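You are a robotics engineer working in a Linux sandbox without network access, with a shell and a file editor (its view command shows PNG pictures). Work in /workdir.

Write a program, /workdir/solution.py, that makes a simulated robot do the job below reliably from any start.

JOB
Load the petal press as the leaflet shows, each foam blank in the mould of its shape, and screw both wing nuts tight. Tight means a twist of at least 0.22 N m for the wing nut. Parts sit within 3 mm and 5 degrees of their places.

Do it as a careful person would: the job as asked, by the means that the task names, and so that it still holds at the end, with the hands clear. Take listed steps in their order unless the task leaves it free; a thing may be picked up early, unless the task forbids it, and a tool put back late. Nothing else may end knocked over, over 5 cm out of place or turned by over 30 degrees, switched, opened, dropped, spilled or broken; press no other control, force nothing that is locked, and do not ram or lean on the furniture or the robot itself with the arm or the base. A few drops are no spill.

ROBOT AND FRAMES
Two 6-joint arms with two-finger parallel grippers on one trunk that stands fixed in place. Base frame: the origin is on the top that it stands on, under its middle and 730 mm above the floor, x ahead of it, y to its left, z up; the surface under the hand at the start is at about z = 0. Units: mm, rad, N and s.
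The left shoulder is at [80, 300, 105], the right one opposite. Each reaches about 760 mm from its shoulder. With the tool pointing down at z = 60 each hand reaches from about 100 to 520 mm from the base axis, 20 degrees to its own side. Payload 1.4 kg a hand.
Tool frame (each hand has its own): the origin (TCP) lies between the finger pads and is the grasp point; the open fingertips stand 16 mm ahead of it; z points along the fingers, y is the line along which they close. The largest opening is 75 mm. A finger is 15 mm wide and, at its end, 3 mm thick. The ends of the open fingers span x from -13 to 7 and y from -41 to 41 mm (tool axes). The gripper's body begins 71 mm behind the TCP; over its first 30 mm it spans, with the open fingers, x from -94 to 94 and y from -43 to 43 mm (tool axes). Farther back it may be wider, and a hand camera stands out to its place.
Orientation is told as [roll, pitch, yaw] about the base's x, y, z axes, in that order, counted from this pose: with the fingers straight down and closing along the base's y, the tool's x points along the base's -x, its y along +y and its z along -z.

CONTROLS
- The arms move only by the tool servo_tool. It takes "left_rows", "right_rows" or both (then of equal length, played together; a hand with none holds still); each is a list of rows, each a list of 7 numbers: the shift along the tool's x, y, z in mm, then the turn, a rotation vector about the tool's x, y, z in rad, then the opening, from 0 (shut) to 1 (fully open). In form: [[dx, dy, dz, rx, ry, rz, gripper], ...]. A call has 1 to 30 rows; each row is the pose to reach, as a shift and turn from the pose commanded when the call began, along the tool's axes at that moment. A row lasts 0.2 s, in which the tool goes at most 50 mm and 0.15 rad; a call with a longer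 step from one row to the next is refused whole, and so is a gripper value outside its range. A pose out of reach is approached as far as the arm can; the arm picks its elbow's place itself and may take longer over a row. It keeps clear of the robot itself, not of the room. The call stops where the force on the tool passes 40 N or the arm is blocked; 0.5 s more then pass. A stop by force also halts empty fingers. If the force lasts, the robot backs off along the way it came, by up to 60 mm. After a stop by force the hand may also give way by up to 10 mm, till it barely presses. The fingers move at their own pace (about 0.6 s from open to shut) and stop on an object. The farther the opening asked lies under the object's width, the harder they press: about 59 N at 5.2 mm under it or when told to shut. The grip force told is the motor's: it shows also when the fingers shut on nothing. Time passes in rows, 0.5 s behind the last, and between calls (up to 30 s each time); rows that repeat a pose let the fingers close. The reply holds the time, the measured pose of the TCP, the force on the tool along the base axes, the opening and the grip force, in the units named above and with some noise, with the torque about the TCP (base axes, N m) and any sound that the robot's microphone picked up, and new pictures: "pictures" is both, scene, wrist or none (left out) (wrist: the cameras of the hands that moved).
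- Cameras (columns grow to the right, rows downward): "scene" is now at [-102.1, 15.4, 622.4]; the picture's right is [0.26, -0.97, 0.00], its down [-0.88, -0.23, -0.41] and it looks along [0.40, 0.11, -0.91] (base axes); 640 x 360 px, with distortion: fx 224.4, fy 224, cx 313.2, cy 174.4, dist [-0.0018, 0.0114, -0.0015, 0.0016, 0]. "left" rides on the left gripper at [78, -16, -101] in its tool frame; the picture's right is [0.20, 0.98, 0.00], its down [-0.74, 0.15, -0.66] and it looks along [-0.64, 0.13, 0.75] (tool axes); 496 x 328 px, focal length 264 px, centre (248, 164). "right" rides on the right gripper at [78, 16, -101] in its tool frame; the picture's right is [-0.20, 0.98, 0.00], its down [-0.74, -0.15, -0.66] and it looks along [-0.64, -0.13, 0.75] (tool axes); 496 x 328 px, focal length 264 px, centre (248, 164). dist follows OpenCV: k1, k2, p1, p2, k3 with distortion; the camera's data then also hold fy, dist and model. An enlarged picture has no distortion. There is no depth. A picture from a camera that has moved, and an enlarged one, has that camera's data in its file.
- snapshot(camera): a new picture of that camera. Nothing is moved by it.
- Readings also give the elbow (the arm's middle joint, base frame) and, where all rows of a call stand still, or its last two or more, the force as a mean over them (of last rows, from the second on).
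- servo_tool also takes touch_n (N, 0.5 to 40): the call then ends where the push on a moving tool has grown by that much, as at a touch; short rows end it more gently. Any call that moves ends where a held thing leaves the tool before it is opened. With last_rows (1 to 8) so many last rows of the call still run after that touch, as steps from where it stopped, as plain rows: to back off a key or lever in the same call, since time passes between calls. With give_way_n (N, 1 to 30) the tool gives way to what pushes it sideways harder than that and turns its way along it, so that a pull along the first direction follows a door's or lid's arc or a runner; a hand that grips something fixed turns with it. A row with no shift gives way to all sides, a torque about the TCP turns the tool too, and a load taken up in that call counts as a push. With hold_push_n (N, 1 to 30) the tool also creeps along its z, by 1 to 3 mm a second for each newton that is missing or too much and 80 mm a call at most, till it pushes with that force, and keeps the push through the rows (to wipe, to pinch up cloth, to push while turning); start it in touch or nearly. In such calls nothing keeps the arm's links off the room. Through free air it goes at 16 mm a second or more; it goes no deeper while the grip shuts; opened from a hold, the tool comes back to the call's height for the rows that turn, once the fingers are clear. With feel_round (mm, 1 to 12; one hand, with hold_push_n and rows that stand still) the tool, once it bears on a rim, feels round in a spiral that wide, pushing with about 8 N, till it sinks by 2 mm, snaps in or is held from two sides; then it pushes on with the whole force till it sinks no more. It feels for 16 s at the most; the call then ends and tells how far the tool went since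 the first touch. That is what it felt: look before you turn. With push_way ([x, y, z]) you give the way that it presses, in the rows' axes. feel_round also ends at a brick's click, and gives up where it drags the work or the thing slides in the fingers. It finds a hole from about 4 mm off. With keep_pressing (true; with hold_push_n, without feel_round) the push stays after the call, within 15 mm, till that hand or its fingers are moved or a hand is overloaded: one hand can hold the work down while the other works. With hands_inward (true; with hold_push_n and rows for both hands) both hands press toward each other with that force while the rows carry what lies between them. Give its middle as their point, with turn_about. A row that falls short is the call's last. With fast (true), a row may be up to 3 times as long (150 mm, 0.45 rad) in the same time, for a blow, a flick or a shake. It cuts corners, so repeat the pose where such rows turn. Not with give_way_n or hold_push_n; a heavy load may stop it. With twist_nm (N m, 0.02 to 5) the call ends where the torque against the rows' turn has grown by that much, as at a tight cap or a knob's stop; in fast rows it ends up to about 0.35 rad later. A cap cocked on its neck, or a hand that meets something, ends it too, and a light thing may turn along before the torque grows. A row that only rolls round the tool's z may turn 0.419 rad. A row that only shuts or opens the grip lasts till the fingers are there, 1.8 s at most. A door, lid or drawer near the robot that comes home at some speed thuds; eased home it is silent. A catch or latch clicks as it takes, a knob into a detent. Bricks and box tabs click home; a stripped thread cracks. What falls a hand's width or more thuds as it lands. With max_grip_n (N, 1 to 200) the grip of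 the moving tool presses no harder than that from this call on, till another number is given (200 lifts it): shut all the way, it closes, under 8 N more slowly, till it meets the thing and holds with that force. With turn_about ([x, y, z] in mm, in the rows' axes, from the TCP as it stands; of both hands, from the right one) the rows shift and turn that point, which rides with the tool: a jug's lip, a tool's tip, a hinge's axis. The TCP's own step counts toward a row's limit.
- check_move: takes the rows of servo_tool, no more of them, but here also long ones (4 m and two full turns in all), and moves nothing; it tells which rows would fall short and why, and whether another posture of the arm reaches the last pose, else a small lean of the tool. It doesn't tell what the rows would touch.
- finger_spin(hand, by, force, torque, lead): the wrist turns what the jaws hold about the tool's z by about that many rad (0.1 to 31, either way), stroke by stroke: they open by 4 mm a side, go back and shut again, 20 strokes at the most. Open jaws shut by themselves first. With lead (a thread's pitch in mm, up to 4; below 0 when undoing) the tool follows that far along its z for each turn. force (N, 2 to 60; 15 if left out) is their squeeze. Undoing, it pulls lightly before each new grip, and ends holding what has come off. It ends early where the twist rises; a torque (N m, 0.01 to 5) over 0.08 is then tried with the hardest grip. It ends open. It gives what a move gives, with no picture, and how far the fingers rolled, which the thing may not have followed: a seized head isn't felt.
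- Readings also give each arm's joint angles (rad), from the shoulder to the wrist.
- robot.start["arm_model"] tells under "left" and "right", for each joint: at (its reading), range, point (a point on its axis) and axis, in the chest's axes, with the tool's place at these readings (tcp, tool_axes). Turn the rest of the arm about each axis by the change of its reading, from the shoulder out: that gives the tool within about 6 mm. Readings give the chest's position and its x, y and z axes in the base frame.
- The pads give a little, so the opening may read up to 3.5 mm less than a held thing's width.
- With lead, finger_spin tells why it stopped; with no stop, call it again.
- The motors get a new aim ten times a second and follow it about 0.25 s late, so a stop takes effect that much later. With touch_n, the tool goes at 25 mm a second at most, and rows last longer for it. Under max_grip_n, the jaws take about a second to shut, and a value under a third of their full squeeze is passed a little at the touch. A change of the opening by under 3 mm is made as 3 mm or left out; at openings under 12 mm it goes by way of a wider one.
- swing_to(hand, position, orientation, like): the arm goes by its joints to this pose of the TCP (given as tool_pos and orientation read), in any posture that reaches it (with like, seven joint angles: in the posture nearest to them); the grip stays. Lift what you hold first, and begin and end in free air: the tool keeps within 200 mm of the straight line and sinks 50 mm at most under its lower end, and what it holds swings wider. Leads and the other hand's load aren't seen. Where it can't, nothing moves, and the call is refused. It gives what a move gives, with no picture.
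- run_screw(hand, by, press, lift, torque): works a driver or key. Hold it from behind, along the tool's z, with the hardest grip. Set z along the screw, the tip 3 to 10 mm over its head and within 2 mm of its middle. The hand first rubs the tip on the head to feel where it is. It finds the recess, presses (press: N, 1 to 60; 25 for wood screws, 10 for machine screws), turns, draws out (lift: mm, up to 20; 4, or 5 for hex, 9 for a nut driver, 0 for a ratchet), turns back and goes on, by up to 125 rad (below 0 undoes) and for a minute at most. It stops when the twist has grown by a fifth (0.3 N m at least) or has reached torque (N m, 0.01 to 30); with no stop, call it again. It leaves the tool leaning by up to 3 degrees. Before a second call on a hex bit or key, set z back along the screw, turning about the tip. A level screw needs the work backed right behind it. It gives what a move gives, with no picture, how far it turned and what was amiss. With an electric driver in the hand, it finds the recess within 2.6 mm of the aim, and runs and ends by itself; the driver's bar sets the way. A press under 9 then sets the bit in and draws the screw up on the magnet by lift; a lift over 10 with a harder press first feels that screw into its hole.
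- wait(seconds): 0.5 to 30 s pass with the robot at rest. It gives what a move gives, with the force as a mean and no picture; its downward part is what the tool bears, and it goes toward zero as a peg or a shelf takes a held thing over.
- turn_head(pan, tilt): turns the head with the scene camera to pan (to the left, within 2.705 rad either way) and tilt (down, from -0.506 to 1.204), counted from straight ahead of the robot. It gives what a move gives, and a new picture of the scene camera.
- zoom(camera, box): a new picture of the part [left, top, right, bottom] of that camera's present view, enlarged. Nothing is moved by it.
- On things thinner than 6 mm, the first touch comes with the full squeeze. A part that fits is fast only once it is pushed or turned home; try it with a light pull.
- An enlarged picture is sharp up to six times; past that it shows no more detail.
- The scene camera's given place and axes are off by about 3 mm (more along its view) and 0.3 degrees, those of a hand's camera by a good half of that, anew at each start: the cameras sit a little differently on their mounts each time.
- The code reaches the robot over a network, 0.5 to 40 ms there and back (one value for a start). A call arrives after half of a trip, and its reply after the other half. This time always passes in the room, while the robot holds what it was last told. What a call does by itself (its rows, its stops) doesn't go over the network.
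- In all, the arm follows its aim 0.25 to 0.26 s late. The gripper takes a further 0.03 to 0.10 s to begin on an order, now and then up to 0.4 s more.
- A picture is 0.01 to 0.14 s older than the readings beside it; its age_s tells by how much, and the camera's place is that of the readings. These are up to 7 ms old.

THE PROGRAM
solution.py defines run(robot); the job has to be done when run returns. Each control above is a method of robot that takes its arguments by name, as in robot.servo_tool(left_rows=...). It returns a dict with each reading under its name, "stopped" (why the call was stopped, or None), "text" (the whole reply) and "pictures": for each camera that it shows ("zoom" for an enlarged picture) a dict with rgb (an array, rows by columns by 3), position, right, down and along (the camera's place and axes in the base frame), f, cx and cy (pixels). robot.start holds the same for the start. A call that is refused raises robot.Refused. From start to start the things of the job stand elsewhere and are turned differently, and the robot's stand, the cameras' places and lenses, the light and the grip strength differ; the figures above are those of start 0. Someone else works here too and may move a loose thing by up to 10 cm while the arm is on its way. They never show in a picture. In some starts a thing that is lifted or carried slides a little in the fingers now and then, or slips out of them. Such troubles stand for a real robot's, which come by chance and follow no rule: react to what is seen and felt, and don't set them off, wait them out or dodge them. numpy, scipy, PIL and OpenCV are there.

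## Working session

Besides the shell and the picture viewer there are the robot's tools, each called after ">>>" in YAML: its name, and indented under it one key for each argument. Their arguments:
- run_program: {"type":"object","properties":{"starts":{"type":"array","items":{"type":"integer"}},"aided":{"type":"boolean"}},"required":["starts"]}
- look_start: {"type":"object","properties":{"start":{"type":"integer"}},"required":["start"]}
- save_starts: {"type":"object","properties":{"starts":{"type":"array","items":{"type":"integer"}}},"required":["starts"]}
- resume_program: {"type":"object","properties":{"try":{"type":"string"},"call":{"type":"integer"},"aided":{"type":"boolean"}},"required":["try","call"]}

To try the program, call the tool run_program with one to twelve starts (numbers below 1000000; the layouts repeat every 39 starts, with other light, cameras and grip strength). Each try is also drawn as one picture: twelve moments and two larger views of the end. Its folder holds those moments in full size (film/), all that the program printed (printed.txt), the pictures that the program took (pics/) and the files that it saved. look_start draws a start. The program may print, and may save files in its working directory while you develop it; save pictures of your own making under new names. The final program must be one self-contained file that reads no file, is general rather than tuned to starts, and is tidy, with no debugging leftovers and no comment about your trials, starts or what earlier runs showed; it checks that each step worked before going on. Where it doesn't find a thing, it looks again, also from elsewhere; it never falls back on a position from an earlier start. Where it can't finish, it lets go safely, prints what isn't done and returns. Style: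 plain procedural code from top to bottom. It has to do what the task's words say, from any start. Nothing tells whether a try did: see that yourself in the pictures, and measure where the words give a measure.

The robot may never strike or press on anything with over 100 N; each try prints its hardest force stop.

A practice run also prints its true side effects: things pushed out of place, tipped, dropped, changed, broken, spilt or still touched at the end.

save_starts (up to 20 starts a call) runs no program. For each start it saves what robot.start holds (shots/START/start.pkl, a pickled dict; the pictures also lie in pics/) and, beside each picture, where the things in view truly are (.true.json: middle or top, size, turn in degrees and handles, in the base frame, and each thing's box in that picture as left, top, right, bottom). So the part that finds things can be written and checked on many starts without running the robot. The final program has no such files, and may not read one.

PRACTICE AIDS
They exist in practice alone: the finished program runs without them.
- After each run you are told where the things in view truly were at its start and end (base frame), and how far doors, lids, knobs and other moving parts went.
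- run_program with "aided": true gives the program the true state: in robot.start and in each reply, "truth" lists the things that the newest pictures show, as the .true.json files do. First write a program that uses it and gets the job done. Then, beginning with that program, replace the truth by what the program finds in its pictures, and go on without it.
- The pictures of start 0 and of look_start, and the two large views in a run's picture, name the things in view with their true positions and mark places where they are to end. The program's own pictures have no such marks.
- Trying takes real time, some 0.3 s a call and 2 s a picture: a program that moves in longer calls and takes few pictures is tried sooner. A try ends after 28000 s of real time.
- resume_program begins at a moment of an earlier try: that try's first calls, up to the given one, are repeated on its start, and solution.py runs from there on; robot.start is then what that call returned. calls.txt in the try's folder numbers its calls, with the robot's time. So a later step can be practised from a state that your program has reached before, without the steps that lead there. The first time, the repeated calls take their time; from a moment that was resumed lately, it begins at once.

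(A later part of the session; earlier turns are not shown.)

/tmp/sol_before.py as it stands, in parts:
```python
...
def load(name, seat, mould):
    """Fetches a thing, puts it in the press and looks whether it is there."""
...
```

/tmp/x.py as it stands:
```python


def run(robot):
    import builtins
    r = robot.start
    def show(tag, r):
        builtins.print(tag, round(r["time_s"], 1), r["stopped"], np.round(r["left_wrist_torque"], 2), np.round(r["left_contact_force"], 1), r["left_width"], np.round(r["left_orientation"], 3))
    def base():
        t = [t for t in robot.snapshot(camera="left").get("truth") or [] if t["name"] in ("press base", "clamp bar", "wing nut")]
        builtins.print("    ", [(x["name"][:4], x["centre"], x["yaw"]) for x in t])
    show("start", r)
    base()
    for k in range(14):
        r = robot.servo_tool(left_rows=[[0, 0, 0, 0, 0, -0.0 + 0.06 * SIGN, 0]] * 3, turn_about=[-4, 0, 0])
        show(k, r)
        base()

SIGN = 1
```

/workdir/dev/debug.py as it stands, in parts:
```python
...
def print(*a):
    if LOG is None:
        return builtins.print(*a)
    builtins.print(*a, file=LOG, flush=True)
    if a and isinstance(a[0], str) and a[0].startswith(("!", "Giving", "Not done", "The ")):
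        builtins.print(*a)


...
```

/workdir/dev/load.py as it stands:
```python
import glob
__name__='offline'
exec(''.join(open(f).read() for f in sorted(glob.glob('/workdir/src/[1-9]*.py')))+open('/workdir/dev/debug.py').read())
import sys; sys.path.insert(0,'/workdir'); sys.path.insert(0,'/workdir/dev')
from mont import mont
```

```bash
cd /workdir && cat src/6_survey.py; cat dev/r0.py; cat build.sh; ls runs/073_start302/film | head -30; ls runs/073_start302/pics | wc -l; awk '$2>360 && $2<470' runs/073_start302/calls.txt | tr '\n' ';' | cut -c1-4000
```

```text
# ---------------------------------------------------------------- surveying the table

CELL = 2.0  # mm to a pixel of the map, a picture of the table as from straight above
GRID = np.stack(np.meshgrid(np.arange(-90, 660, CELL), np.arange(-630, 780, CELL), [15.0]), axis=-1)[:, :, 0]
COLOURS = {  # log red and log blue over green, and log brightness, against the table's grey; then how far they vary
    "table": ((0, 0, -0.1), (0.06, 0.06, 0.35)), "wood": ((0.2, -0.37, -0.2), (0.08, 0.12, 0.4)),
    "base": ((-0.06, 0.07, -0.9), (0.12, 0.12, 0.25)), "washer": ((0.05, -0.07, -0.7), (0.11, 0.14, 0.3)),
    "nut": ((0.22, -1.0, -0.9), (0.12, 0.25, 0.8)), "nut, lit": ((0.15, -0.9, -0.2), (0.1, 0.22, 0.35)),
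    "nut, glinting": ((-0.01, -0.55, 0.17), (0.075, 0.22, 0.2)), "blue": ((-0.57, 0.46, -0.55), (0.2, 0.15, 0.5)),
    "orange": ((0.46, -0.85, -0.5), (0.11, 0.25, 0.5)), "teal": ((-0.86, 0.02, -0.45), (0.3, 0.12, 0.5)),
    "leaf": ((-1.2, -0.75, -1.0), (0.4, 0.25, 0.5)), "lily": ((-0.02, 0.02, 0.35), (0.08, 0.08, 0.27)),
    "tulip": ((2.2, 0.56, -1.1), (0.7, 0.5, 0.5))}
RESTING = {"base": (0, spread(40, 40, 0.2, 0.05, 0.05, 3)), "plate": (4, spread(40, 40, 3, 4, 2.5, 3)),
           "blank": (10, spread(40, 40, 4, 4, 3, 5)), "washer": (10, spread(40, 40, 4, 2, 2, 1)),
           "nut": (3, spread(40, 40, 3, 5, 5, 8))}  # the height at which things lie, and the doubt about a new find
SWUNG_IN = np.array([0.6, 0.45, 0.85, 0.3, 0, 0])  # the right arm reaching inward, to show the table behind it


def covered(view, bodies):
    """The pixels of a picture that these shapes cover, each given with its pose in the base frame."""
    mask, back = np.zeros(view.size[::-1], np.uint8), inv(eye_pose(view))
    for body, T in bodies:
        for points in (apply(back @ T, part.corners) for part in body.solids):
            if points[:, 2].max() > 20:
                pixels = project(view, np.maximum(points, (-9e9, -9e9, 20)))
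                cv2.fillConvexPoly(mask, cv2.convexHull(pixels.astype(np.int32)), 1)
    return mask


def colour_of(name):
    return "wood" if name == "bar" else name.split()[0]


def tones(rgb):
    logs = np.log(rgb + 4)
    return np.stack([logs[..., 0] - logs[..., 1], logs[..., 2] - logs[..., 1], logs.mean(axis=-1)], axis=-1)


def likeness(rgb, grey, colour):
    """How well each pixel matches a colour, from 0 to 1, in a picture with these tones for the table's grey.
    A channel at full scale is taken to be as much brighter as the colour wants it."""
    distances = []
    for middle, scatter in (COLOURS[key] for key in COLOURS if key.startswith(colour)):
        mix = np.exp([middle[0] + grey[0], 0, middle[1] + grey[1]])
        whole = np.where(rgb > 247, mix * (rgb / mix).max(axis=-1, keepdims=True), rgb)
        distances.append(norm((np.maximum(tones(whole) - grey, (-1.3, -1.0, -1.3)) - middle) / scatter))
    return np.exp(-np.min(distances, axis=0) ** 2 / 2).astype(np.float32)


def table_map(views):
    """The map of these pictures in tones against the table's grey, which is the commonest pale colour."""
    colours, seen = np.zeros(GRID.shape, np.float32), np.zeros(GRID.shape[:2], bool)
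    for view in views:
        bodies = [(MAST_FOOT, pose())]
        for hand in HANDS:
            opening = round(S.arms[hand].opening)
            bodies += [(finger_shape(opening), tool_pose(hand))] if hand == view.camera else [
                (hand_shape(hand, opening), tool_pose(hand)), (arm_shape(hand, S.arms[hand].q), pose())]
        points = apply(inv(eye_pose(view)), GRID)
        pixels = project(view, points)
        shown = in_picture(view, pixels, 1) & (points[..., 2] > 0) & (sample(covered(view, bodies), pixels) == 0)
        fresh = shown & ~seen
        colours[fresh] = sample(blurred(view, 0.6), pixels)[fresh]
        seen |= fresh
    shades = tones(colours)
    some = shades[seen & (norm(GRID[..., :2] - (250, 100)) < 480)]
    some = some[::1 + len(some) // 1500]
    alike = norm((some[:, None] - some) / (0.05, 0.05, 0.25)) < 1
    grey = np.median(some[alike[(alike.sum(axis=1) * np.exp(-(norm(some[:, :2]) / 0.35) ** 2)).argmax()]], axis=0)
    return SimpleNamespace(rgb=colours, shades=shades - grey, seen=seen, grey=grey)


def at_points(image, points):
    """The values of a map at these points of the base frame."""
    return sample(image.astype(np.float32), (points[..., :2] - GRID[0, 0, :2]) / CELL + 0.5)


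def footprint(name, yaw, margin=0.0):
    """A thing's outline on the map, filled and grown by a margin."""
    body = SHAPES[name].solids[0]
    span = np.arange(-(size := int(norm(body.corners[:, :2]).max() / CELL) + 10), size + 1) * CELL
    points = np.stack(np.meshgrid(span, span, [1.0]), axis=-1).reshape(-1, 3)
    sides = body.planes[np.abs(body.planes[:, 2]) < 0.5]
    inside = (apply(turn(z=-yaw), points) @ sides[:, :3].T + sides[:, 3]).max(axis=1) < margin
    return inside.reshape(len(span), -1).astype(np.float32)


def mean_under(image, mask):
    return cv2.filter2D(image, -1, mask / mask.sum(), borderType=cv2.BORDER_CONSTANT)


def candidates(chart, name, least):
    """Poses on the map with a patch of a thing's colour and outline, each with its score, the best first.
    The bar has the colour of the boards and is told by its two holes."""
    kind, seen = kind_of(name), chart.seen.astype(np.float32)
    like, wood, table = (likeness(chart.rgb, chart.grey, each) * seen for each in (colour_of(name), "wood", "table"))
    ground = np.maximum(wood, table)
    light = cv2.GaussianBlur(chart.shades[..., 2], (0, 0), 0.8)
    around = np.min([at_points(light, GRID[..., :2] + step) for step in oval(9, 9, corners=8)], axis=0)
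    holes = cv2.dilate(np.clip((around - light) / 0.5, 0, 1), np.ones((4, 4)))
    inner, outer = (8, 17) if kind == "nut" else (0, 3)
    yaws, scores = np.arange(0, 180, 180 if kind in ("nut", "washer") else 6) * DEG, []
    for yaw in yaws:
        inside, ring = footprint(name, yaw, inner), footprint(name, yaw, outer + 7) - footprint(name, yaw, outer)
        shown = mean_under(seen, inside)
        score = mean_under(like, inside) / (shown + 0.01)
        if name == "bar":
            score *= np.minimum(*(at_points(holes, GRID + side * STUD_X * turn(z=yaw)[:3, 0]) for side in (-1, 1)))
        else:
            score -= mean_under(like, ring)
        if kind in ("nut", "washer"):
            score *= (2.3 if kind == "nut" else 1.4) * np.minimum(1, 1.5 * mean_under(ground, ring))
        scores.append(score * (shown > 0.7) * S.table)
    best, found = np.max(scores, axis=0), []
    while len(found) < 6 and best.max() > least:
        cell = np.unravel_index(best.argmax(), best.shape)
        found.append((pose(GRID[cell], (0, 0, yaws[np.argmax([score[cell] for score in scores])])), best[cell]))
        print(f"   candidate {name} {best.max():.2f} {GRID[cell][:2]} {heading(found[-1][0]) / DEG:.0f}")  #D
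        best[norm(GRID - GRID[cell]) < max(0.8 * SHAPES[name].radius, 20)] = 0
    return found


def has_veins(view, T):
    """Whether the plate whose top is at T bears a cover's fine white lines."""
    face = np.stack(np.meshgrid(np.arange(-45, 46), np.arange(-20, 21), [0]), axis=-1)[:, :, 0]
    points = apply(inv(eye_pose(view)) @ T, face)
    colours = sample(blurred(view, 0.5), project(view, points))
    ground = np.median(colours, axis=(0, 1))
    lines = cv2.morphologyEx(colours[..., ground.argmin()] / ground.max(), cv2.MORPH_TOPHAT, np.ones((9, 9)))
    print(f"   veins {np.percentile(lines, 96):.2f}")  #D
    return np.percentile(lines, 96) > 0.24


def nut_pose(view, chart, T):
    """The pose in which a nut best covers the brass in the picture near T."""
    body, back = SHAPES["nut 1"], inv(eye_pose(view))
    brass = likeness(blurred(view, 0.7), chart.grey, "nut") > 0.3
    brass &= covered(view, [(shape([prism(oval(27, 27), 0, 17)]), T)]) > 0
    best = (0, T)
    for yaw, (tilt, roll) in product(np.arange(0, 360, 12) * DEG, ((0, 0), (90, 0), (90, 19), (90, -19), (123, 0))):
        rest = turn(z=yaw) @ turn(y=tilt * DEG) @ turn(z=roll * DEG)
        N = shift(*T[:2, 3], T[2, 3] - apply(rest, body.corners)[:, 2].min()) @ rest
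        if brass.any() and (mask := covered(view, [(body, N)])).any():
            off = (np.argwhere(brass).mean(axis=0) - np.argwhere(mask).mean(axis=0))[::-1] / view.f * (back @ N)[2, 3]
            slant = (back[:2, :2] - np.outer((back @ N)[:2, 3], back[2, :2]) / (back @ N)[2, 3])
            N = shift(*np.linalg.solve(slant, off)) @ N
            mask = covered(view, [(body, N)]) > 0
            best = max(best, ((mask & brass).sum() / (mask | brass).sum(), N), key=lambda option: option[0])
    print(f"   nut overlap {best[0]:.2f}")  #D
    return best[1]


def has_fallen(name, T):
    """Whether a thing that lay on a pedestal is off it at T."""
    return name in S.pedestals and norm((T - S.pedestals[name][1])[:3, 3]) > 14


def resting_pose(view, name, T):
    """Where a thing lies that the map shows at T: the line of sight is followed down to what bears it."""
    eye = eye_pose(view)[:3, 3]
    line = eye + (T[:3, 3] - eye) * np.linspace(0.3, 1.2, 500)[:, None]
    floor = RESTING[kind_of(name)][0]
    if has_fallen(name, T):
        floor = np.nan_to_num(at_points(S.ground, line[None])[0], nan=BOARD_H / 2)
    borne = line[:, 2] < floor + 4
    for other in (each for each, thing in S.things.items() if each == "base" or thing.holder == "base"):
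        borne |= outside(shape(SHAPES[other].solids[:1]), apply(inv(thing_pose(other)) @ shift(z=-4), line)) < 0
    return pose(line[borne.argmax()] - (0, 0, 4), (0, 0, heading(T)))


def is_known(camera, name, T):
    """Whether the line of sight to this pose of a thing goes through the middle of another one of its kind."""
    def middle(each, B):
        return apply(inv(eye_pose(S.lenses[camera])) @ B, SHAPES[each].corners.mean(axis=0))

    line = middle(name, T) / norm(middle(name, T))
    others = [each for each in S.things if each != name and kind_of(each) == kind_of(name) != "blank"]
    return any(norm(np.cross(line, middle(each, thing_pose(each)))) < 15 for each in others)


def recognise(chart, camera, name, least=0.45):
    """Tries the map's candidates for a thing in a close picture each, until its model fits."""
    kind = kind_of(name)
    for T, score in candidates(chart, name, least):
        view = None if is_known(camera, name, T) else zoom(camera, apply(T, 1.4 * SHAPES[name].points * (1, 1, 0.8)))
        if view is None or name.endswith(("mould", "cover")) and has_veins(view, T) != name.endswith("cover"):
            continue
        T = nut_pose(view, chart, resting_pose(view, name, T)) if kind == "nut" else resting_pose(view, name, T)
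        set_thing(name, T, RESTING[kind][1])
        spotted = (inv(eye_pose(view)) @ T)[:3, 3]
        insist(lambda x: (inv(eye_pose(view, x)) @ thing_pose(name, x))[:3, 3] - spotted, (3, 3, 40), name, camera)
        if observe(view, name, np.clip(1.15 - score, 0.45, 0.65)) and not is_known(camera, name, thing_pose(name)):
            return True
        del S.things[name]
    return False


def head_map():
    """The map as the head camera sees it, from nine enlarged pictures."""
    size = S.lenses["scene"].size
    boxes = [[int(v) for v in np.r_[size * corner, size * corner + 0.36 * size]]
             for corner in product((0, 0.32, 0.64), repeat=2)]
    return table_map([as_view("scene", S.robot.zoom(camera="scene", box=part)["pictures"]["zoom"]) for part in boxes])


def head_maps():
    """Maps by the head, with the arms in different places; each with its camera."""
    for hand in HANDS:
        park(hand)
    yield head_map(), "scene"
    for hand, side in zip(HANDS, (1, -1)):
        travel(hand, SWUNG_IN * (-side, 1, 1, 1, 1, 1))
        yield head_map(), "scene"


def hand_maps():
    """Maps by the hands, each of one part of the table and with its camera."""
    for (x, y), (hand, side) in product(((200, 430), (400, 150), (430, 480), (160, 70)), zip(HANDS, (1, -1))):
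        for q in viewpoints(hand, np.array([x, y * side, 0.0]), 330)[:1]:
            travel(hand, q, hold=3)
            yield table_map([snapshot(hand)]), hand


def find(*names, hands_first=False):
    """Finds these things anew, looking from more and more places, and then at fainter patches.
    False if one stays missing."""
    for name in names:
        S.things.pop(name, None)
    sources = (hand_maps, head_maps) if hands_first else (head_maps, hand_maps)
    for least, maps in product((0.45, 0.25), sources) if names else ():
        for chart, camera in maps():
            for name in names:
                if name not in S.things:
                    recognise(chart, camera, name, least)
            if all(name in S.things for name in names):
                return True
    return not names


def note_leaflet(chart):
    """Takes from a map where the leaflet leans: the arms keep clear of it, and its drawings aren't taken for things."""
    slope = norm(np.stack(np.gradient(chart.shades[..., 2]), axis=-1))
    printed = np.float32(np.minimum(slope / 0.06, 1) * (norm(chart.shades[..., :2]) < 0.25) * chart.seen)
    strip = cv2.blur(printed, (20, 210))
    score = (np.roll(strip, -10, axis=1) - np.roll(strip, 10, axis=1)) * (np.abs(GRID[..., 0] - 535) < 75)
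    foot = GRID[np.unravel_index(score.argmax(), score.shape)] * (1, 1, 0)
    S.fixtures.append((LEAFLET, pose(foot)))
    print("   leaflet", foot)  #D
    beside = outside(LEAFLET, (GRID - foot).reshape(-1, 3)).reshape(score.shape) > 15
    S.table = beside & (np.abs(GRID[..., 0] - 280) < 320)


def note_ground(chart):
    """Takes from a map where the table (0) and the boards (their height) are bare."""
    wood, table = (likeness(chart.rgb, chart.grey, colour) > 0.25 for colour in ("wood", "table"))
    S.ground = np.where(chart.seen & (wood | table), wood * BOARD_H, np.nan)
    for name in S.things:
        near = outside(SHAPES[name], apply(inv(thing_pose(name)), GRID.reshape(-1, 3))) < 6
        S.ground[near.reshape(S.ground.shape)] = np.nan


def note_pedestals():
    """The flat things of the kit lie level on pedestals when they are first found."""
    for name in [each for each in S.things if kind_of(each) in FLAT and each not in S.pedestals]:
        insist(lambda x: thing_pose(name, x)[2, [0, 1, 3]] - (0, 0, PEDESTAL_H), (DEG, DEG, 0.5), name)
        outline = 0.6 * SHAPES[name].solids[0].corners[:, :2]
        S.pedestals[name] = (shape([prism(outline, -PEDESTAL_H, 0, 6)]), thing_pose(name))




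def checkpoint(tag):
    state = {k: v for k, v in vars(S).items() if k not in ("robot",)}
    state["reply"] = {k: v for k, v in S.reply.items() if k != "pictures"}
    pickle.dump((state, vars(DBG)), open(f"{tag}.pkl", "wb"))
    print("CHECKPOINT", tag, "time", S.reply["time_s"], "call", getattr(S.robot, "count", 0))


class Counter:
    def __init__(self, robot, count=0):
        self._r, self.count, self.Refused, self.start = robot, count, robot.Refused, robot.start
    def __getattr__(self, name):
        f = getattr(self._r, name)
        def call(**k):
            self.count += 1
            r = f(**k)
            for line in r["text"].split("\n"):
                if "sound" in line or "heard" in line: print("   SOUND", line)
            if name == "snapshot":
                for t in r.get("truth") or []:
                    key = (t["name"], tuple(t["centre"]), t["yaw"], t["tilt"])
                    if key not in DBG.truth and DBG.truth.get("on"): print("   TRUTH", *key)
                    DBG.truth[key] = 1
            return r
        return call


real_run, real_begin = run, begin


def begin(robot):
    real_begin(robot)
    DBG.truth["on"] = 1
    for hand in HANDS: show_state(hand)


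def run(robot):
    try:
        real_run(Counter(robot))
    except Exception as e:
        import traceback
        print(traceback.format_exc())
        print("! CRASH", traceback.extract_tb(e.__traceback__)[-1][1:3], repr(e)[:150])
#!/bin/bash
# ./build.sh            -> final solution (debug lines stripped)
# ./build.sh dev/x.py   -> development build
cd /workdir
if [ -z "$1" ]; then cat src/[1-9]*.py | grep -v '#D$' > solution.py
else cat src/[1-9]*.py dev/debug.py "$@" > solution.py; fi
python3 dev/lint.py; wc -l solution.py
00_0s.png
01_42s.png
02_84s.png
03_147s.png
04_206s.png
05_320s.png
06_440s.png
07_633s.png
08_740s.png
09_911s.png
10_1066s.png
11_1251s.png
960
280 360.8 s servo_tool;281 360.8 s snapshot;282 362.1 s servo_tool;283 362.1 s snapshot;284 362.3 s snapshot;285 363.8 s servo_tool;286 365.3 s servo_tool;287 365.4 s zoom;288 366.5 s swing_to;289 368.7 s servo_tool;290 368.7 s zoom;291 369.8 s swing_to;292 374.6 s servo_tool;293 375.9 s servo_tool;294 375.9 s zoom;295 378.1 s swing_to;296 383.0 s servo_tool;297 383.9 s servo_tool;298 384.6 s swing_to;299 389.2 s servo_tool;300 390.8 s servo_tool;301 390.8 s snapshot;302 392.5 s servo_tool;303 392.5 s snapshot;304 394.2 s servo_tool;305 394.2 s snapshot;306 395.4 s servo_tool;307 396.5 s servo_tool;308 397.9 s servo_tool;309 399.6 s servo_tool;310 399.6 s snapshot;311 400.7 s swing_to;312 405.4 s servo_tool;313 406.1 s servo_tool;314 406.1 s snapshot;315 406.4 s zoom;316 407.7 s servo_tool;317 408.8 s servo_tool;318 410.0 s servo_tool;319 411.1 s servo_tool;320 411.1 s snapshot;321 411.4 s zoom;322 413.0 s servo_tool;323 414.2 s servo_tool;324 415.3 s servo_tool;325 416.5 s servo_tool;326 417.6 s servo_tool;327 418.8 s servo_tool;328 419.9 s servo_tool;329 420.6 s swing_to;330 421.8 s servo_tool;331 422.9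 s servo_tool;332 424.1 s servo_tool;333 425.2 s servo_tool;334 426.4 s servo_tool;335 427.5 s servo_tool;336 428.7 s servo_tool;337 428.7 s snapshot;338 428.8 s zoom;339 430.4 s servo_tool;340 431.6 s servo_tool;341 431.6 s snapshot;342 431.7 s zoom;343 433.7 s servo_tool;344 433.7 s snapshot;345 434.1 s zoom;346 436.5 s servo_tool;347 438.6 s servo_tool;348 440.0 s servo_tool;349 441.1 s servo_tool;350 442.3 s servo_tool;351 443.5 s servo_tool;352 444.7 s servo_tool;353 445.8 s servo_tool;354 446.9 s servo_tool;355 447.8 s swing_to;356 448.9 s servo_tool;357 450.2 s servo_tool;358 451.4 s servo_tool;359 452.5 s servo_tool;360 453.7 s servo_tool;361 454.8 s servo_tool;362 456.0 s servo_tool;363 456.0 s snapshot;364 456.9 s zoom;365 459.2 s servo_tool;366 460.3 s servo_tool;367 461.5 s servo_tool;368 462.6 s servo_tool;369 463.8 s servo_tool;370 463.8 s snapshot;371 464.4 s zoom;372 466.0 s servo_tool;373 467.1 s servo_tool;374 468.3 s servo_tool;375 469.4 s servo_tool;
```

```bash
cd /workdir && ls runs/073_start302/pics | sed -n '200,300p' | tr '\n' ' ' | cut -c1-2500; python3 - <<'E'
from PIL import Image
ims=[Image.open(f'runs/073_start302/film/{n}.png') for n in ('05_320s','06_440s','07_633s','08_740s')]
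print(ims[0].size)
w,h=ims[0].size
s=Image.new('RGB',(2*w,2*h))
for i,im in enumerate(ims): s.paste(im,((i%2)*w,(i//2)*h))
s.save('/tmp/f.png')
E
```

```text
112_left.png 1131_left.json 1131_left.png 1134_left.json 1134_left.png 1135_zoom.json 1135_zoom.png 1138_left.json 1138_left.png 113_zoom.json 113_zoom.png 1140_left.json 1140_left.png 1142_left.json 1142_left.png 1146_left.json 1146_left.png 1150_left.json 1150_left.png 1151_zoom.json 1151_zoom.png 1156_left.json 1156_left.png 1157_zoom.json 1157_zoom.png 1159_left.json 1159_left.png 115_left.json 115_left.png 1160_zoom.json 1160_zoom.png 1168_left.json 1168_left.png 1169_zoom.json 1169_zoom.png 116_zoom.json 116_zoom.png 1171_left.json 1171_left.png 1172_zoom.json 1172_zoom.png 1176_left.json 1176_left.png 1177_zoom.json 1177_zoom.png 1179_left.json 1179_left.png 1180_zoom.json 1180_zoom.png 1185_left.json 1185_left.png 1186_zoom.json 1186_zoom.png 1188_left.json 1188_left.png 1189_zoom.json 1189_zoom.png 1193_left.json 1193_left.png 1194_zoom.json 1194_zoom.png 1196_left.json 1196_left.png 1197_zoom.json 1197_zoom.png 1206_left.json 1206_left.png 1207_zoom.json 1207_zoom.png 1209_left.json 1209_left.png 1210_zoom.json 1210_zoom.png 1213_left.json 1213_left.png 1214_zoom.json 1214_zoom.png 1222_left.json 1222_left.png 1223_zoom.json 1223_zoom.png 1225_left.json 1225_left.png 1226_zoom.json 1226_zoom.png 122_left.json 122_left.png 1232_left.json 1232_left.png 1233_zoom.json 1233_zoom.png 1235_left.json 1235_left.png 1236_zoom.json 1236_zoom.png 1242_left.json 1242_left.png 1243_zoom.json 1243_zoom.png 1245_left.json 1245_left.png 
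(640, 400)
```

View /tmp/f.png

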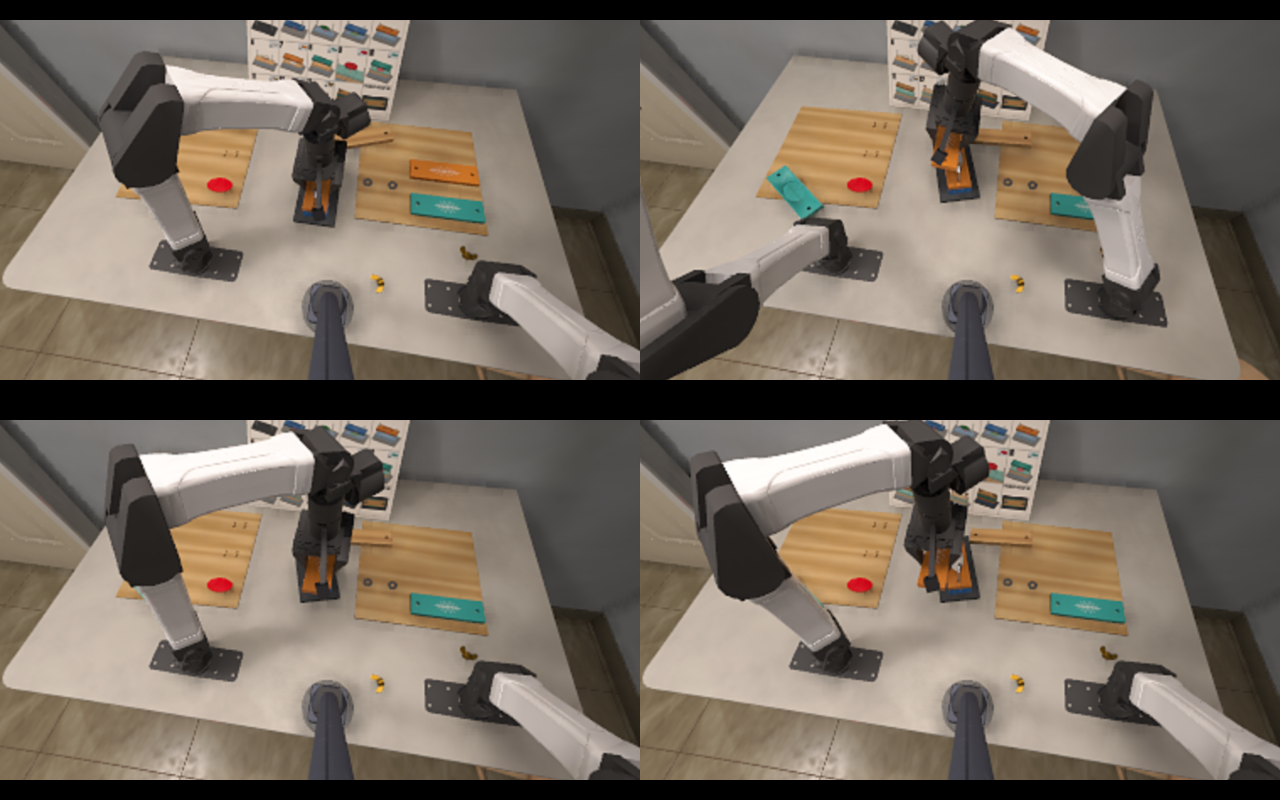

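```bash
cd /workdir && python3 - <<'E'
from PIL import Image, ImageDraw
import glob,os,re
fs=[f for f in glob.glob('runs/073_start302/pics/*.png')]
fs=sorted((int(os.path.basename(f).split('_')[0]),f) for f in fs)
sel=[(n,f) for n,f in fs if 278<=n<=375]
print([os.path.basename(f) for n,f in sel])
W,H=372,246
s=Image.new('RGB',(4*W,((len(sel)+3)//4)*H))
for i,(n,f) in enumerate(sel):
    im=Image.open(f).convert('RGB').resize((W,H)); ImageDraw.Draw(im).text((4,4),os.path.basename(f),fill=(255,255,0))
    s.paste(im,((i%4)*W,(i//4)*H))
s.save('/tmp/f.png'); print(s.size)
E
```

```text
['278_zoom.png', '280_left.png', '281_zoom.png', '287_left.png', '290_left.png', '292_left.png', '294_left.png', '303_left.png', '306_left.png', '309_left.png', '313_left.png', '318_left.png', '320_left.png', '321_left.png', '324_zoom.png', '327_zoom.png', '332_zoom.png', '339_right.png', '341_right.png', '343_right.png', '349_right.png', '353_right.png', '354_zoom.png', '359_right.png', '360_zoom.png']
(1488, 1722)
```

View /tmp/f.png

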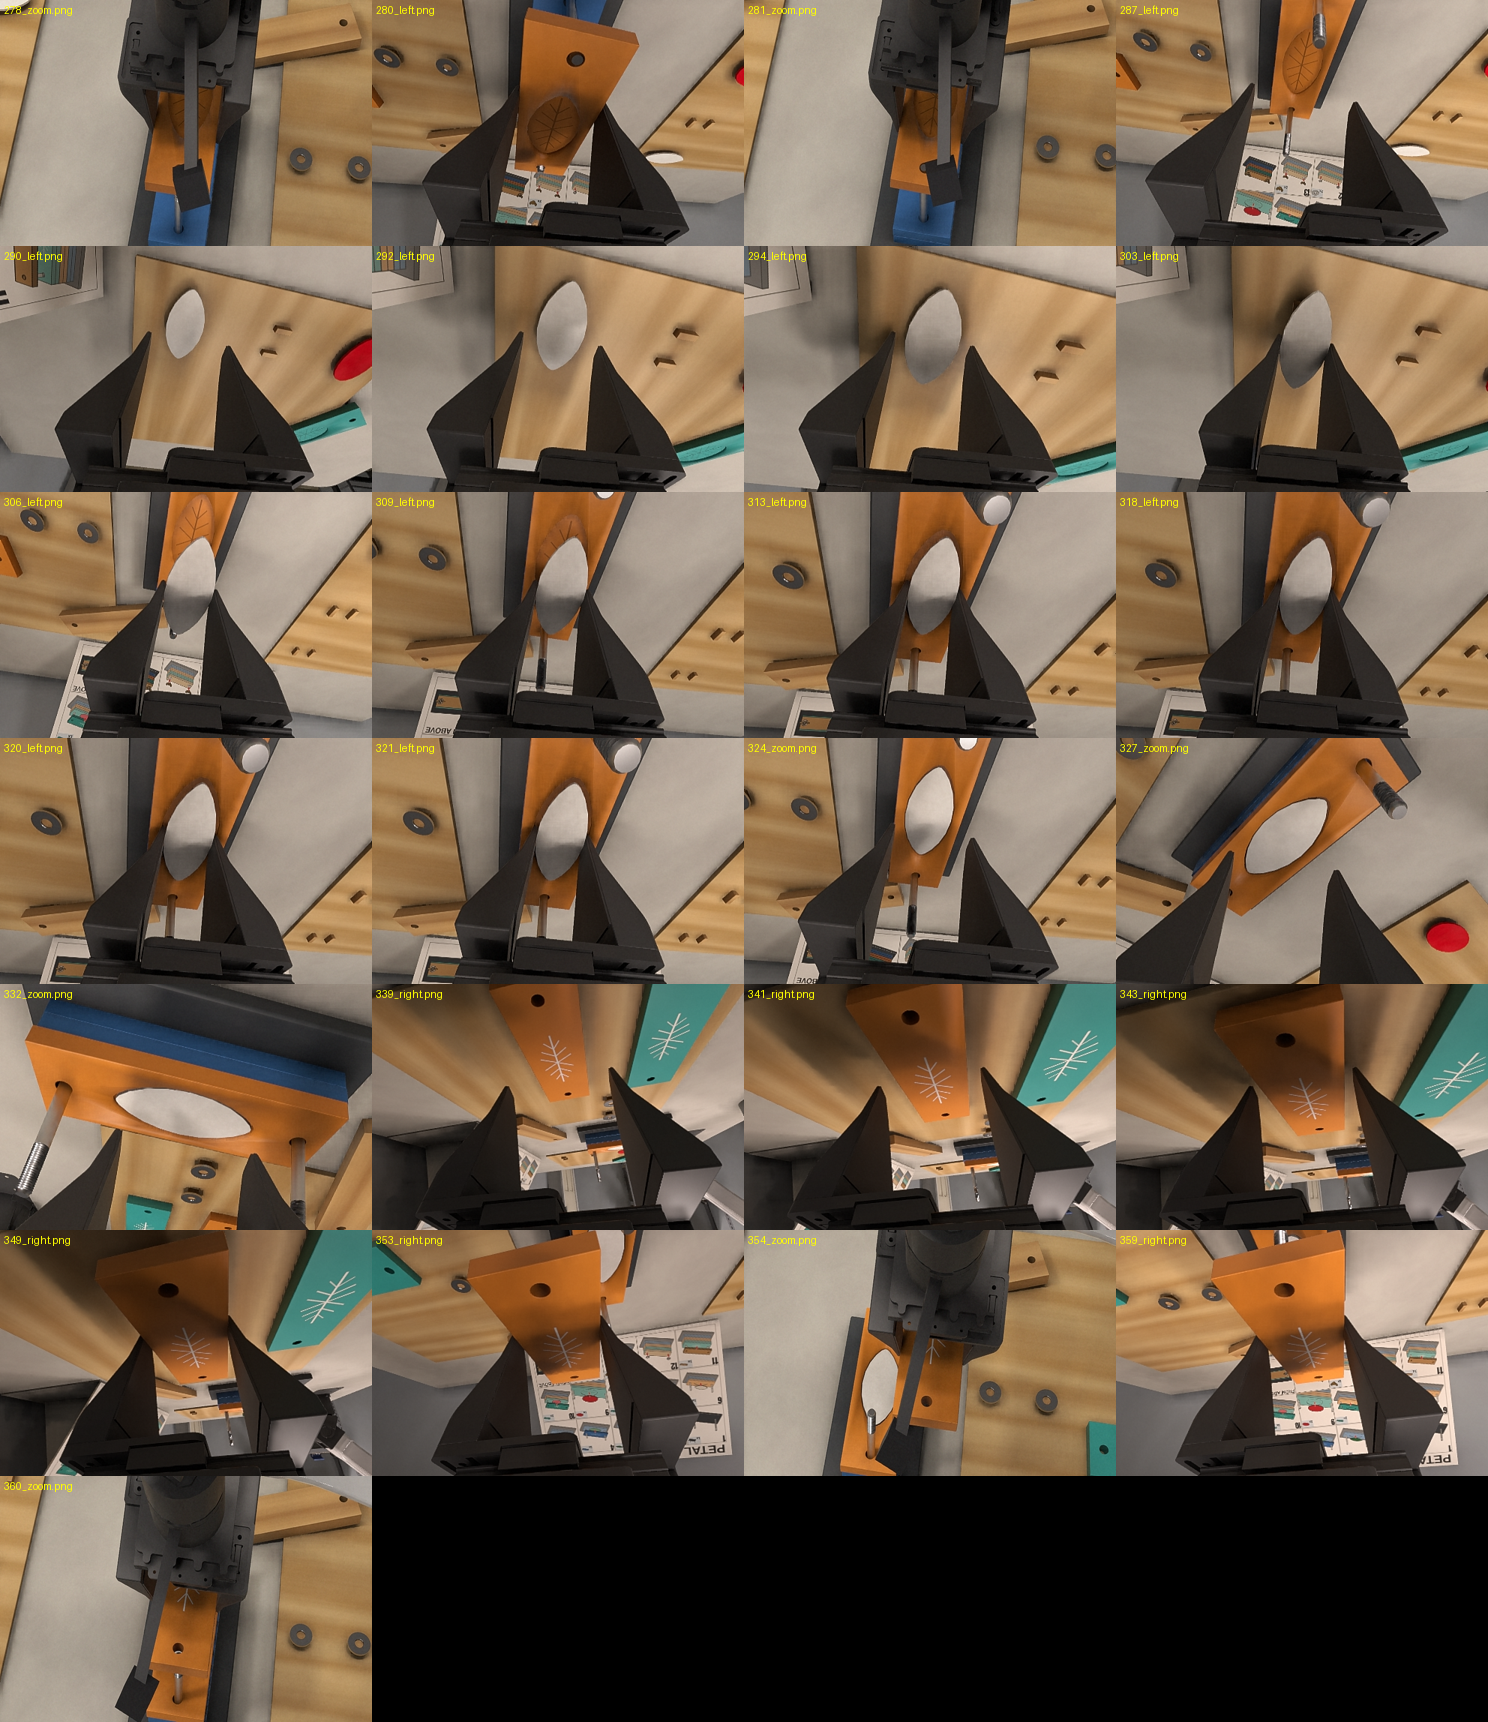

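```bash
cd /workdir && cat > /tmp/sheet.py <<'E'
from PIL import Image, ImageDraw
import glob,os,sys
d,a,b=sys.argv[1],int(sys.argv[2]),int(sys.argv[3])
fs=[f for f in glob.glob(d+'/pics/*.png')]
fs=sorted((int(os.path.basename(f).split('_')[0]),f) for f in fs)
sel=[(n,f) for n,f in fs if a<=n<=b]
print([os.path.basename(f) for n,f in sel])
W,H=372,246
s=Image.new('RGB',(4*W,((len(sel)+3)//4)*H))
for i,(n,f) in enumerate(sel):
    im=Image.open(f).convert('RGB').resize((W,H)); ImageDraw.Draw(im).text((4,4),os.path.basename(f),fill=(255,255,0))
    s.paste(im,((i%4)*W,(i//4)*H))
s.save('/tmp/f.png'); print(s.size)
E
python3 /tmp/sheet.py runs/073_start302 359 470
```

```text
['359_right.png', '360_zoom.png', '377_right.png', '378_zoom.png', '381_right.png', '382_zoom.png', '384_right.png', '385_zoom.png', '404_right.png', '405_zoom.png', '412_right.png', '413_zoom.png', '422_right.png', '423_zoom.png', '425_right.png', '426_zoom.png', '428_right.png', '429_zoom.png', '436_right.png', '437_zoom.png', '439_right.png', '440_zoom.png', '445_right.png', '446_zoom.png', '448_right.png', '449_zoom.png', '454_right.png', '455_zoom.png', '457_right.png', '458_zoom.png', '464_right.png', '465_zoom.png', '467_right.png', '468_zoom.png']
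(1488, 2214)
```

View /tmp/f.png

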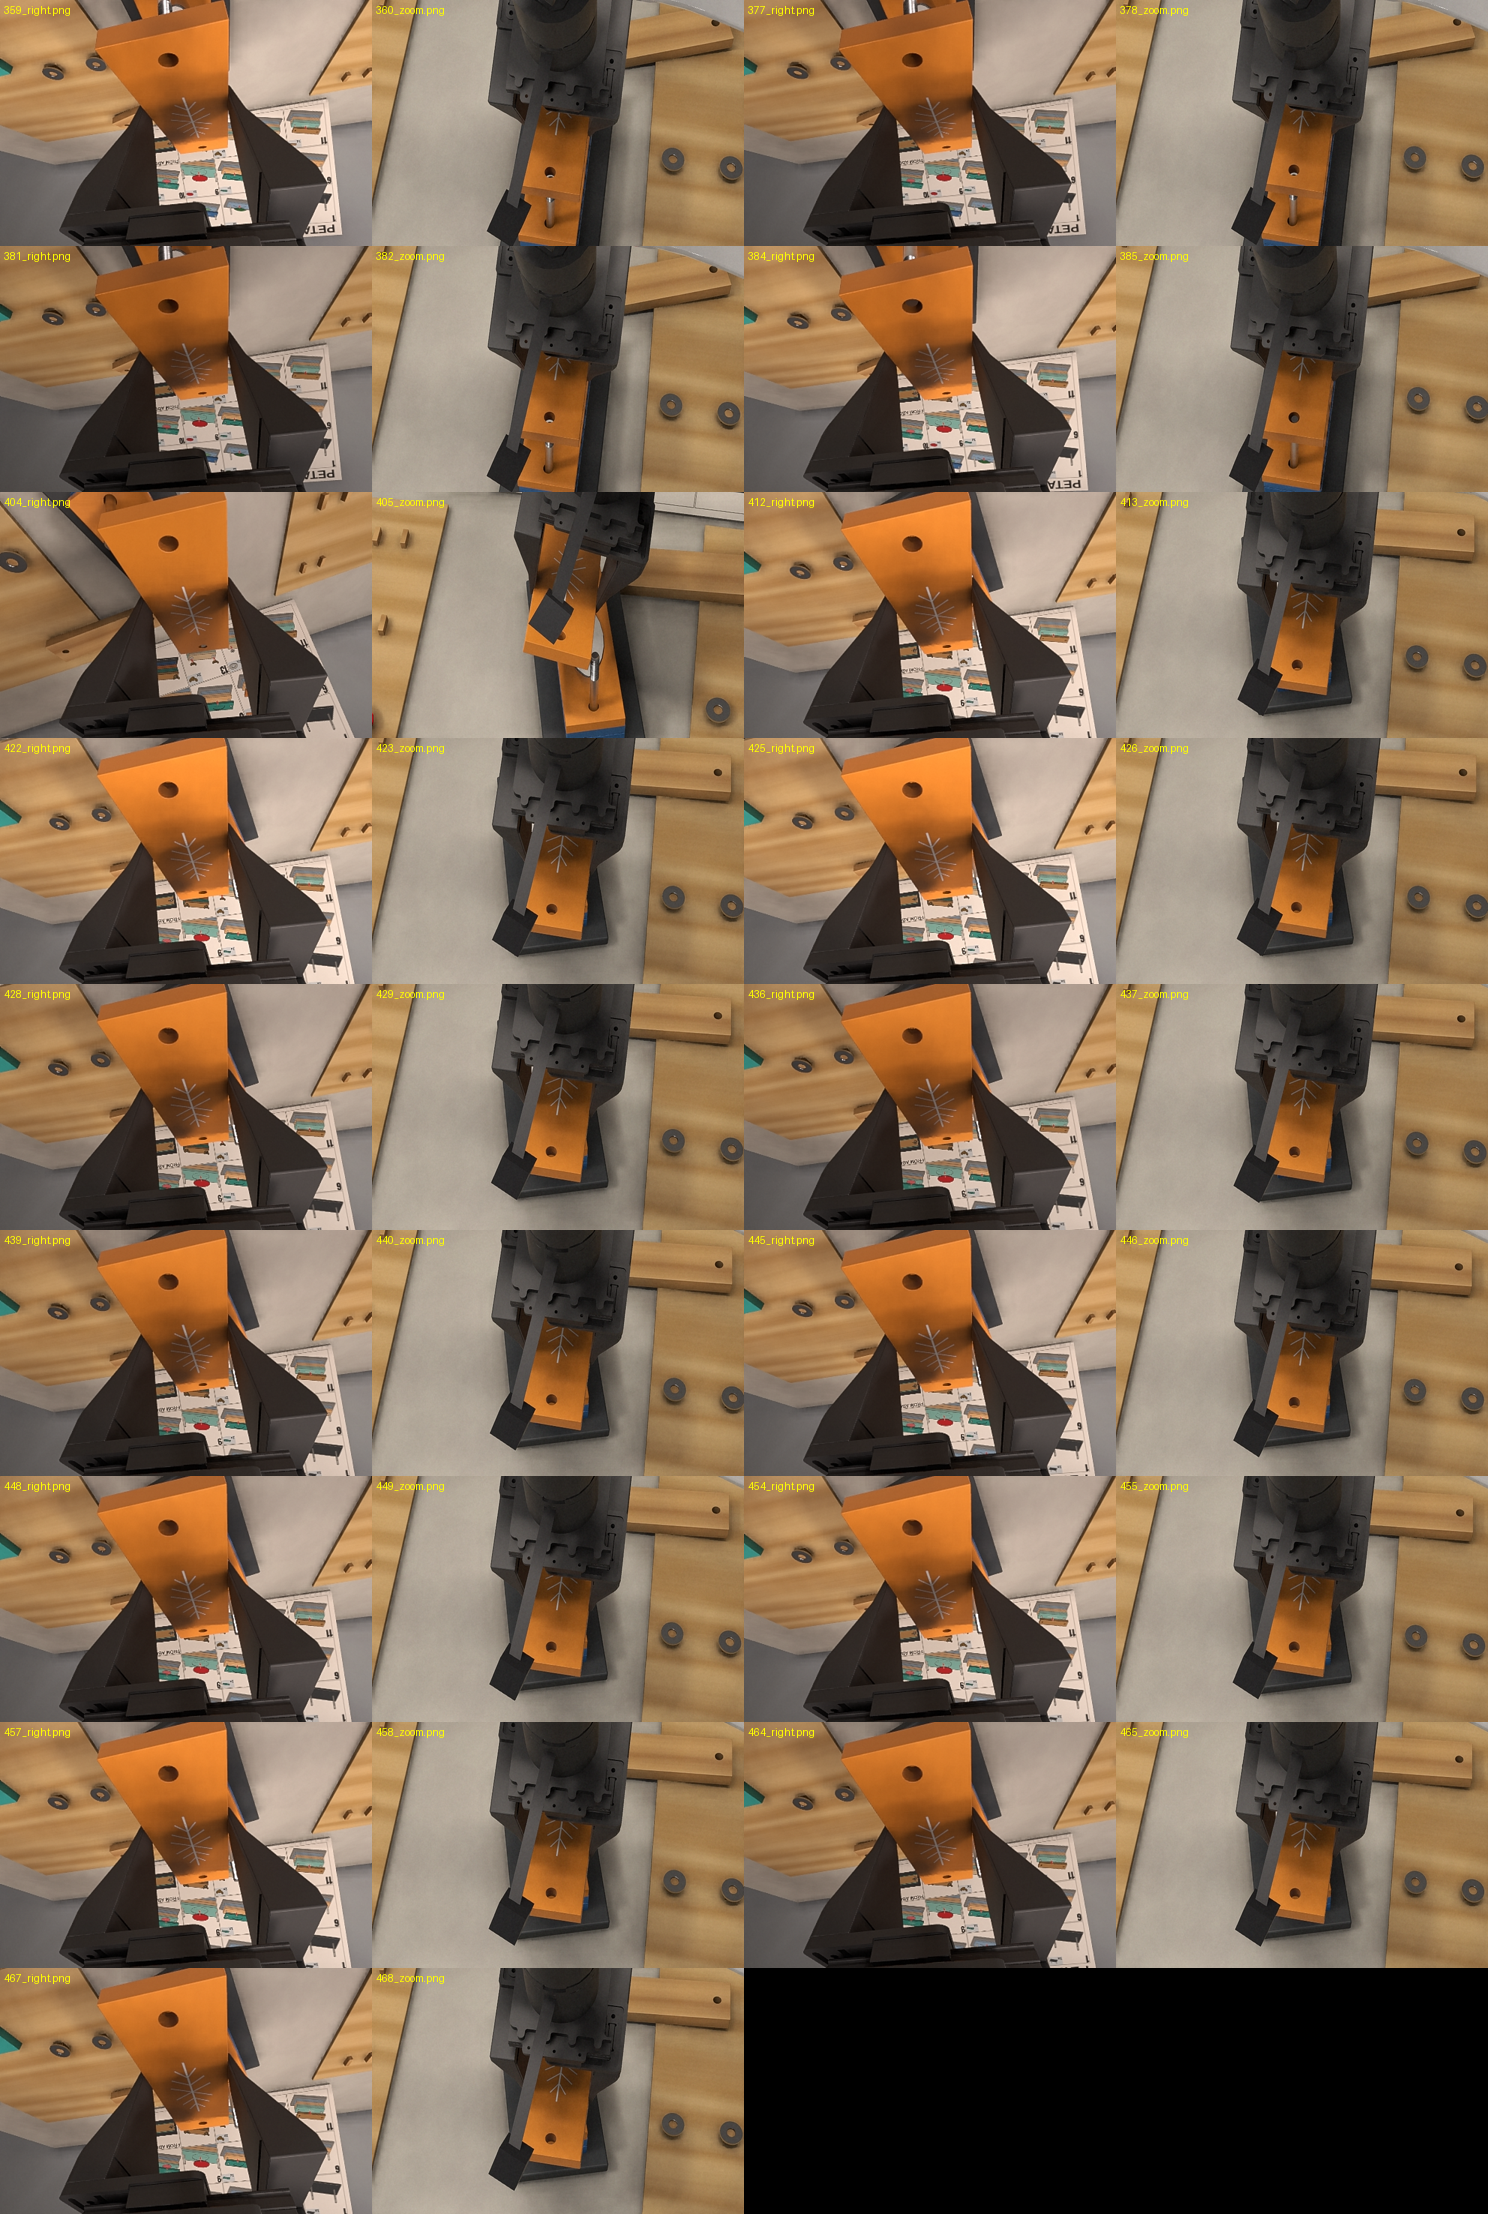

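```bash
cd /workdir && for n in 353 359 377 381 384 404 412 422; do python3 -c "
import json;d=json.load(open('runs/073_start302/pics/${n}_right.json'));print($n,{k:d[k] for k in d if k in('position','along','right','age_s')})"; done; cat runs/073_start302/pics/404_right.json; ls runs/073_start302 | head; cat dev/off.py | head -40; ./build.sh dev/r0.py
```

```text
353 {'position': [147.0, 21.8, 222.4], 'right': [0.2562, 0.9617, 0.0983], 'along': [0.8724, -0.1863, -0.4521], 'age_s': 0.103}
359 {'position': [150.3, 70.3, 202.9], 'right': [0.267, 0.9583, 0.1019], 'along': [0.8732, -0.1959, -0.4462], 'age_s': 0.104}
377 {'position': [149.9, 69.6, 203.7], 'right': [0.265, 0.9589, 0.1015], 'along': [0.8742, -0.1945, -0.4451], 'age_s': 0.076}
381 {'position': [150.2, 69.9, 203.6], 'right': [0.2655, 0.9585, 0.1037], 'along': [0.8744, -0.1941, -0.4447], 'age_s': 0.105}
384 {'position': [150.9, 72.3, 194.4], 'right': [0.2652, 0.961, 0.0774], 'along': [0.87, -0.204, -0.4489], 'age_s': 0.078}
404 {'position': [230.9, 76.4, 236.6], 'right': [0.2526, 0.9355, 0.2472], 'along': [0.7284, -0.0156, -0.6851], 'age_s': 0.105}
412 {'position': [162.6, 66.9, 215.7], 'right': [0.2666, 0.9608, 0.0754], 'along': [0.8202, -0.185, -0.5414], 'age_s': 0.105}
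422 {'position': [159.5, 67.2, 219.8], 'right': [0.2722, 0.9589, 0.0801], 'along': [0.8059, -0.1818, -0.5634], 'age_s': 0.094}
{"position": [230.9, 76.4, 236.6], "right": [0.2526, 0.9355, 0.2472], "down": [0.637, -0.3531, 0.6852], "along": [0.7284, -0.0156, -0.6851], "f": 263.7, "cx": 248.0, "cy": 164.0, "age_s": 0.105}calls.txt
film
film.png
pics
printed.txt
solution.py
exec(open('/workdir/dev/load.py').read())
import json
DBG.save=False
def load_view(path):
    j=json.load(open(path[:-4]+'.json')); rgb=cv2.imread(path)[...,::-1].copy()
    p=dict(rgb=rgb,position=j['position'],right=j['right'],down=j['down'],along=j['along'],f=j['f'],cx=j['cx'],cy=j['cy'])
    return as_view('left' if 'left' in path else 'right' if 'right' in path else 'scene',p)
def finger_block(view,opening):
    return [(finger_shape(opening),inv(MOUNT[view.camera])),(HAND_BODY,inv(MOUNT[view.camera]))] if view.camera!='scene' else []
def locate(view,body,T,blockers,sig=(12,12,12,4,4,4)):
    Z=inv(view.given)@T
    for s in (1,0.3,0.1):
        f=fit(view,body,Z,np.diag((spread(*sig)*s)**2),blockers); Z=nudge(Z,f.d)
    return Z,f.quality
def rectify(view,Z,z,k=5):
    P=np.stack(np.meshgrid(np.arange(-55,55,1/k),np.arange(30,-30,-1/k),[z]),-1)[:,:,0]
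    return np.ascontiguousarray(sample(view.rgb,project(view,apply(Z,P))))
2312 solution.py
```

>>> run_program:
  starts: [302]
  aided: true

```text
start 302: the program ran to its end; ended at 3103 s after 2454 calls; force stops 0; side effects: none; picture: runs/074_start302/film.png
truly, at the start (base frame, mm): press base middle [283.0, 53.0, 59.0], turned -1.0 degrees; petal mould middle [356.0, 539.0, 12.0], turned -97.0 degrees; leaf blank middle [356.0, 308.0, 16.0], turned -87.0 degrees; mould cover middle [509.0, -337.0, 12.0], turned 146.0 degrees; petal mould middle [510.0, 468.0, 12.0], turned 0.0 degrees; lily blank middle [461.0, 312.0, 16.0], turned -87.0 degrees; mould cover middle [375.0, -257.0, 12.0], turned -90.0 degrees; petal mould middle [208.0, 459.0, 12.0], turned 55.0 degrees; tulip blank middle [251.0, 303.0, 16.0], turned -87.0 degrees; mould cover middle [270.0, -257.0, 12.0], turned -90.0 degrees; clamp bar middle [458.0, -39.0, 13.0], turned -73.0 degrees; washer middle [315.0, -65.0, 15.0], turned 90.0 degrees; washer middle [315.0, -127.0, 15.0], turned 90.0 degrees; wing nut middle [161.0, -296.0, 9.0], turned 59.0 degrees; wing nut middle [68.0, -101.0, 9.0], turned -154.0 degrees; parts board middle [375.0, -195.0, 7.0], turned -90.0 degrees
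truly, at the end (base frame, mm): press base middle [283.0, 54.0, 59.0], turned -1.0 degrees; petal mould middle [284.0, 54.0, 20.0], turned 179.0 degrees; mould cover middle [282.0, 53.0, 32.0], turned 179.0 degrees; petal mould middle [282.0, 53.0, 44.0], turned -1.0 degrees; mould cover middle [282.0, 53.0, 56.0], turned 179.0 degrees; petal mould middle [282.0, 53.0, 68.0], turned -1.0 degrees; mould cover middle [282.0, 54.0, 79.0], turned 179.0 degrees; clamp bar middle [282.0, 53.0, 92.0], turned -1.0 degrees; washer middle [352.0, 53.0, 100.0], turned 52.0 degrees; washer middle [213.0, 55.0, 100.0], turned 81.0 degrees; wing nut middle [353.0, 53.0, 112.0], turned 180.0 degrees; wing nut middle [213.0, 54.0, 112.0], turned 43.0 degrees
! setback: the leaf isn't in its place
! setback: the fingers have missed the leaf
! setback: the blue cover won't go on the studs
! setback: the blue cover won't go on the studs
! setback: the orange cover won't go on the studs
! setback: the orange cover won't go on the studs
! setback: the teal cover won't go on the studs
! setback: the teal cover won't go on the studs
! setback: the nut 1 can't be handed over
! setback: the nut 1 can't be handed over
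! setback: the nut 1 won't go on the studs
The press is loaded and both wing nuts are tight.
```

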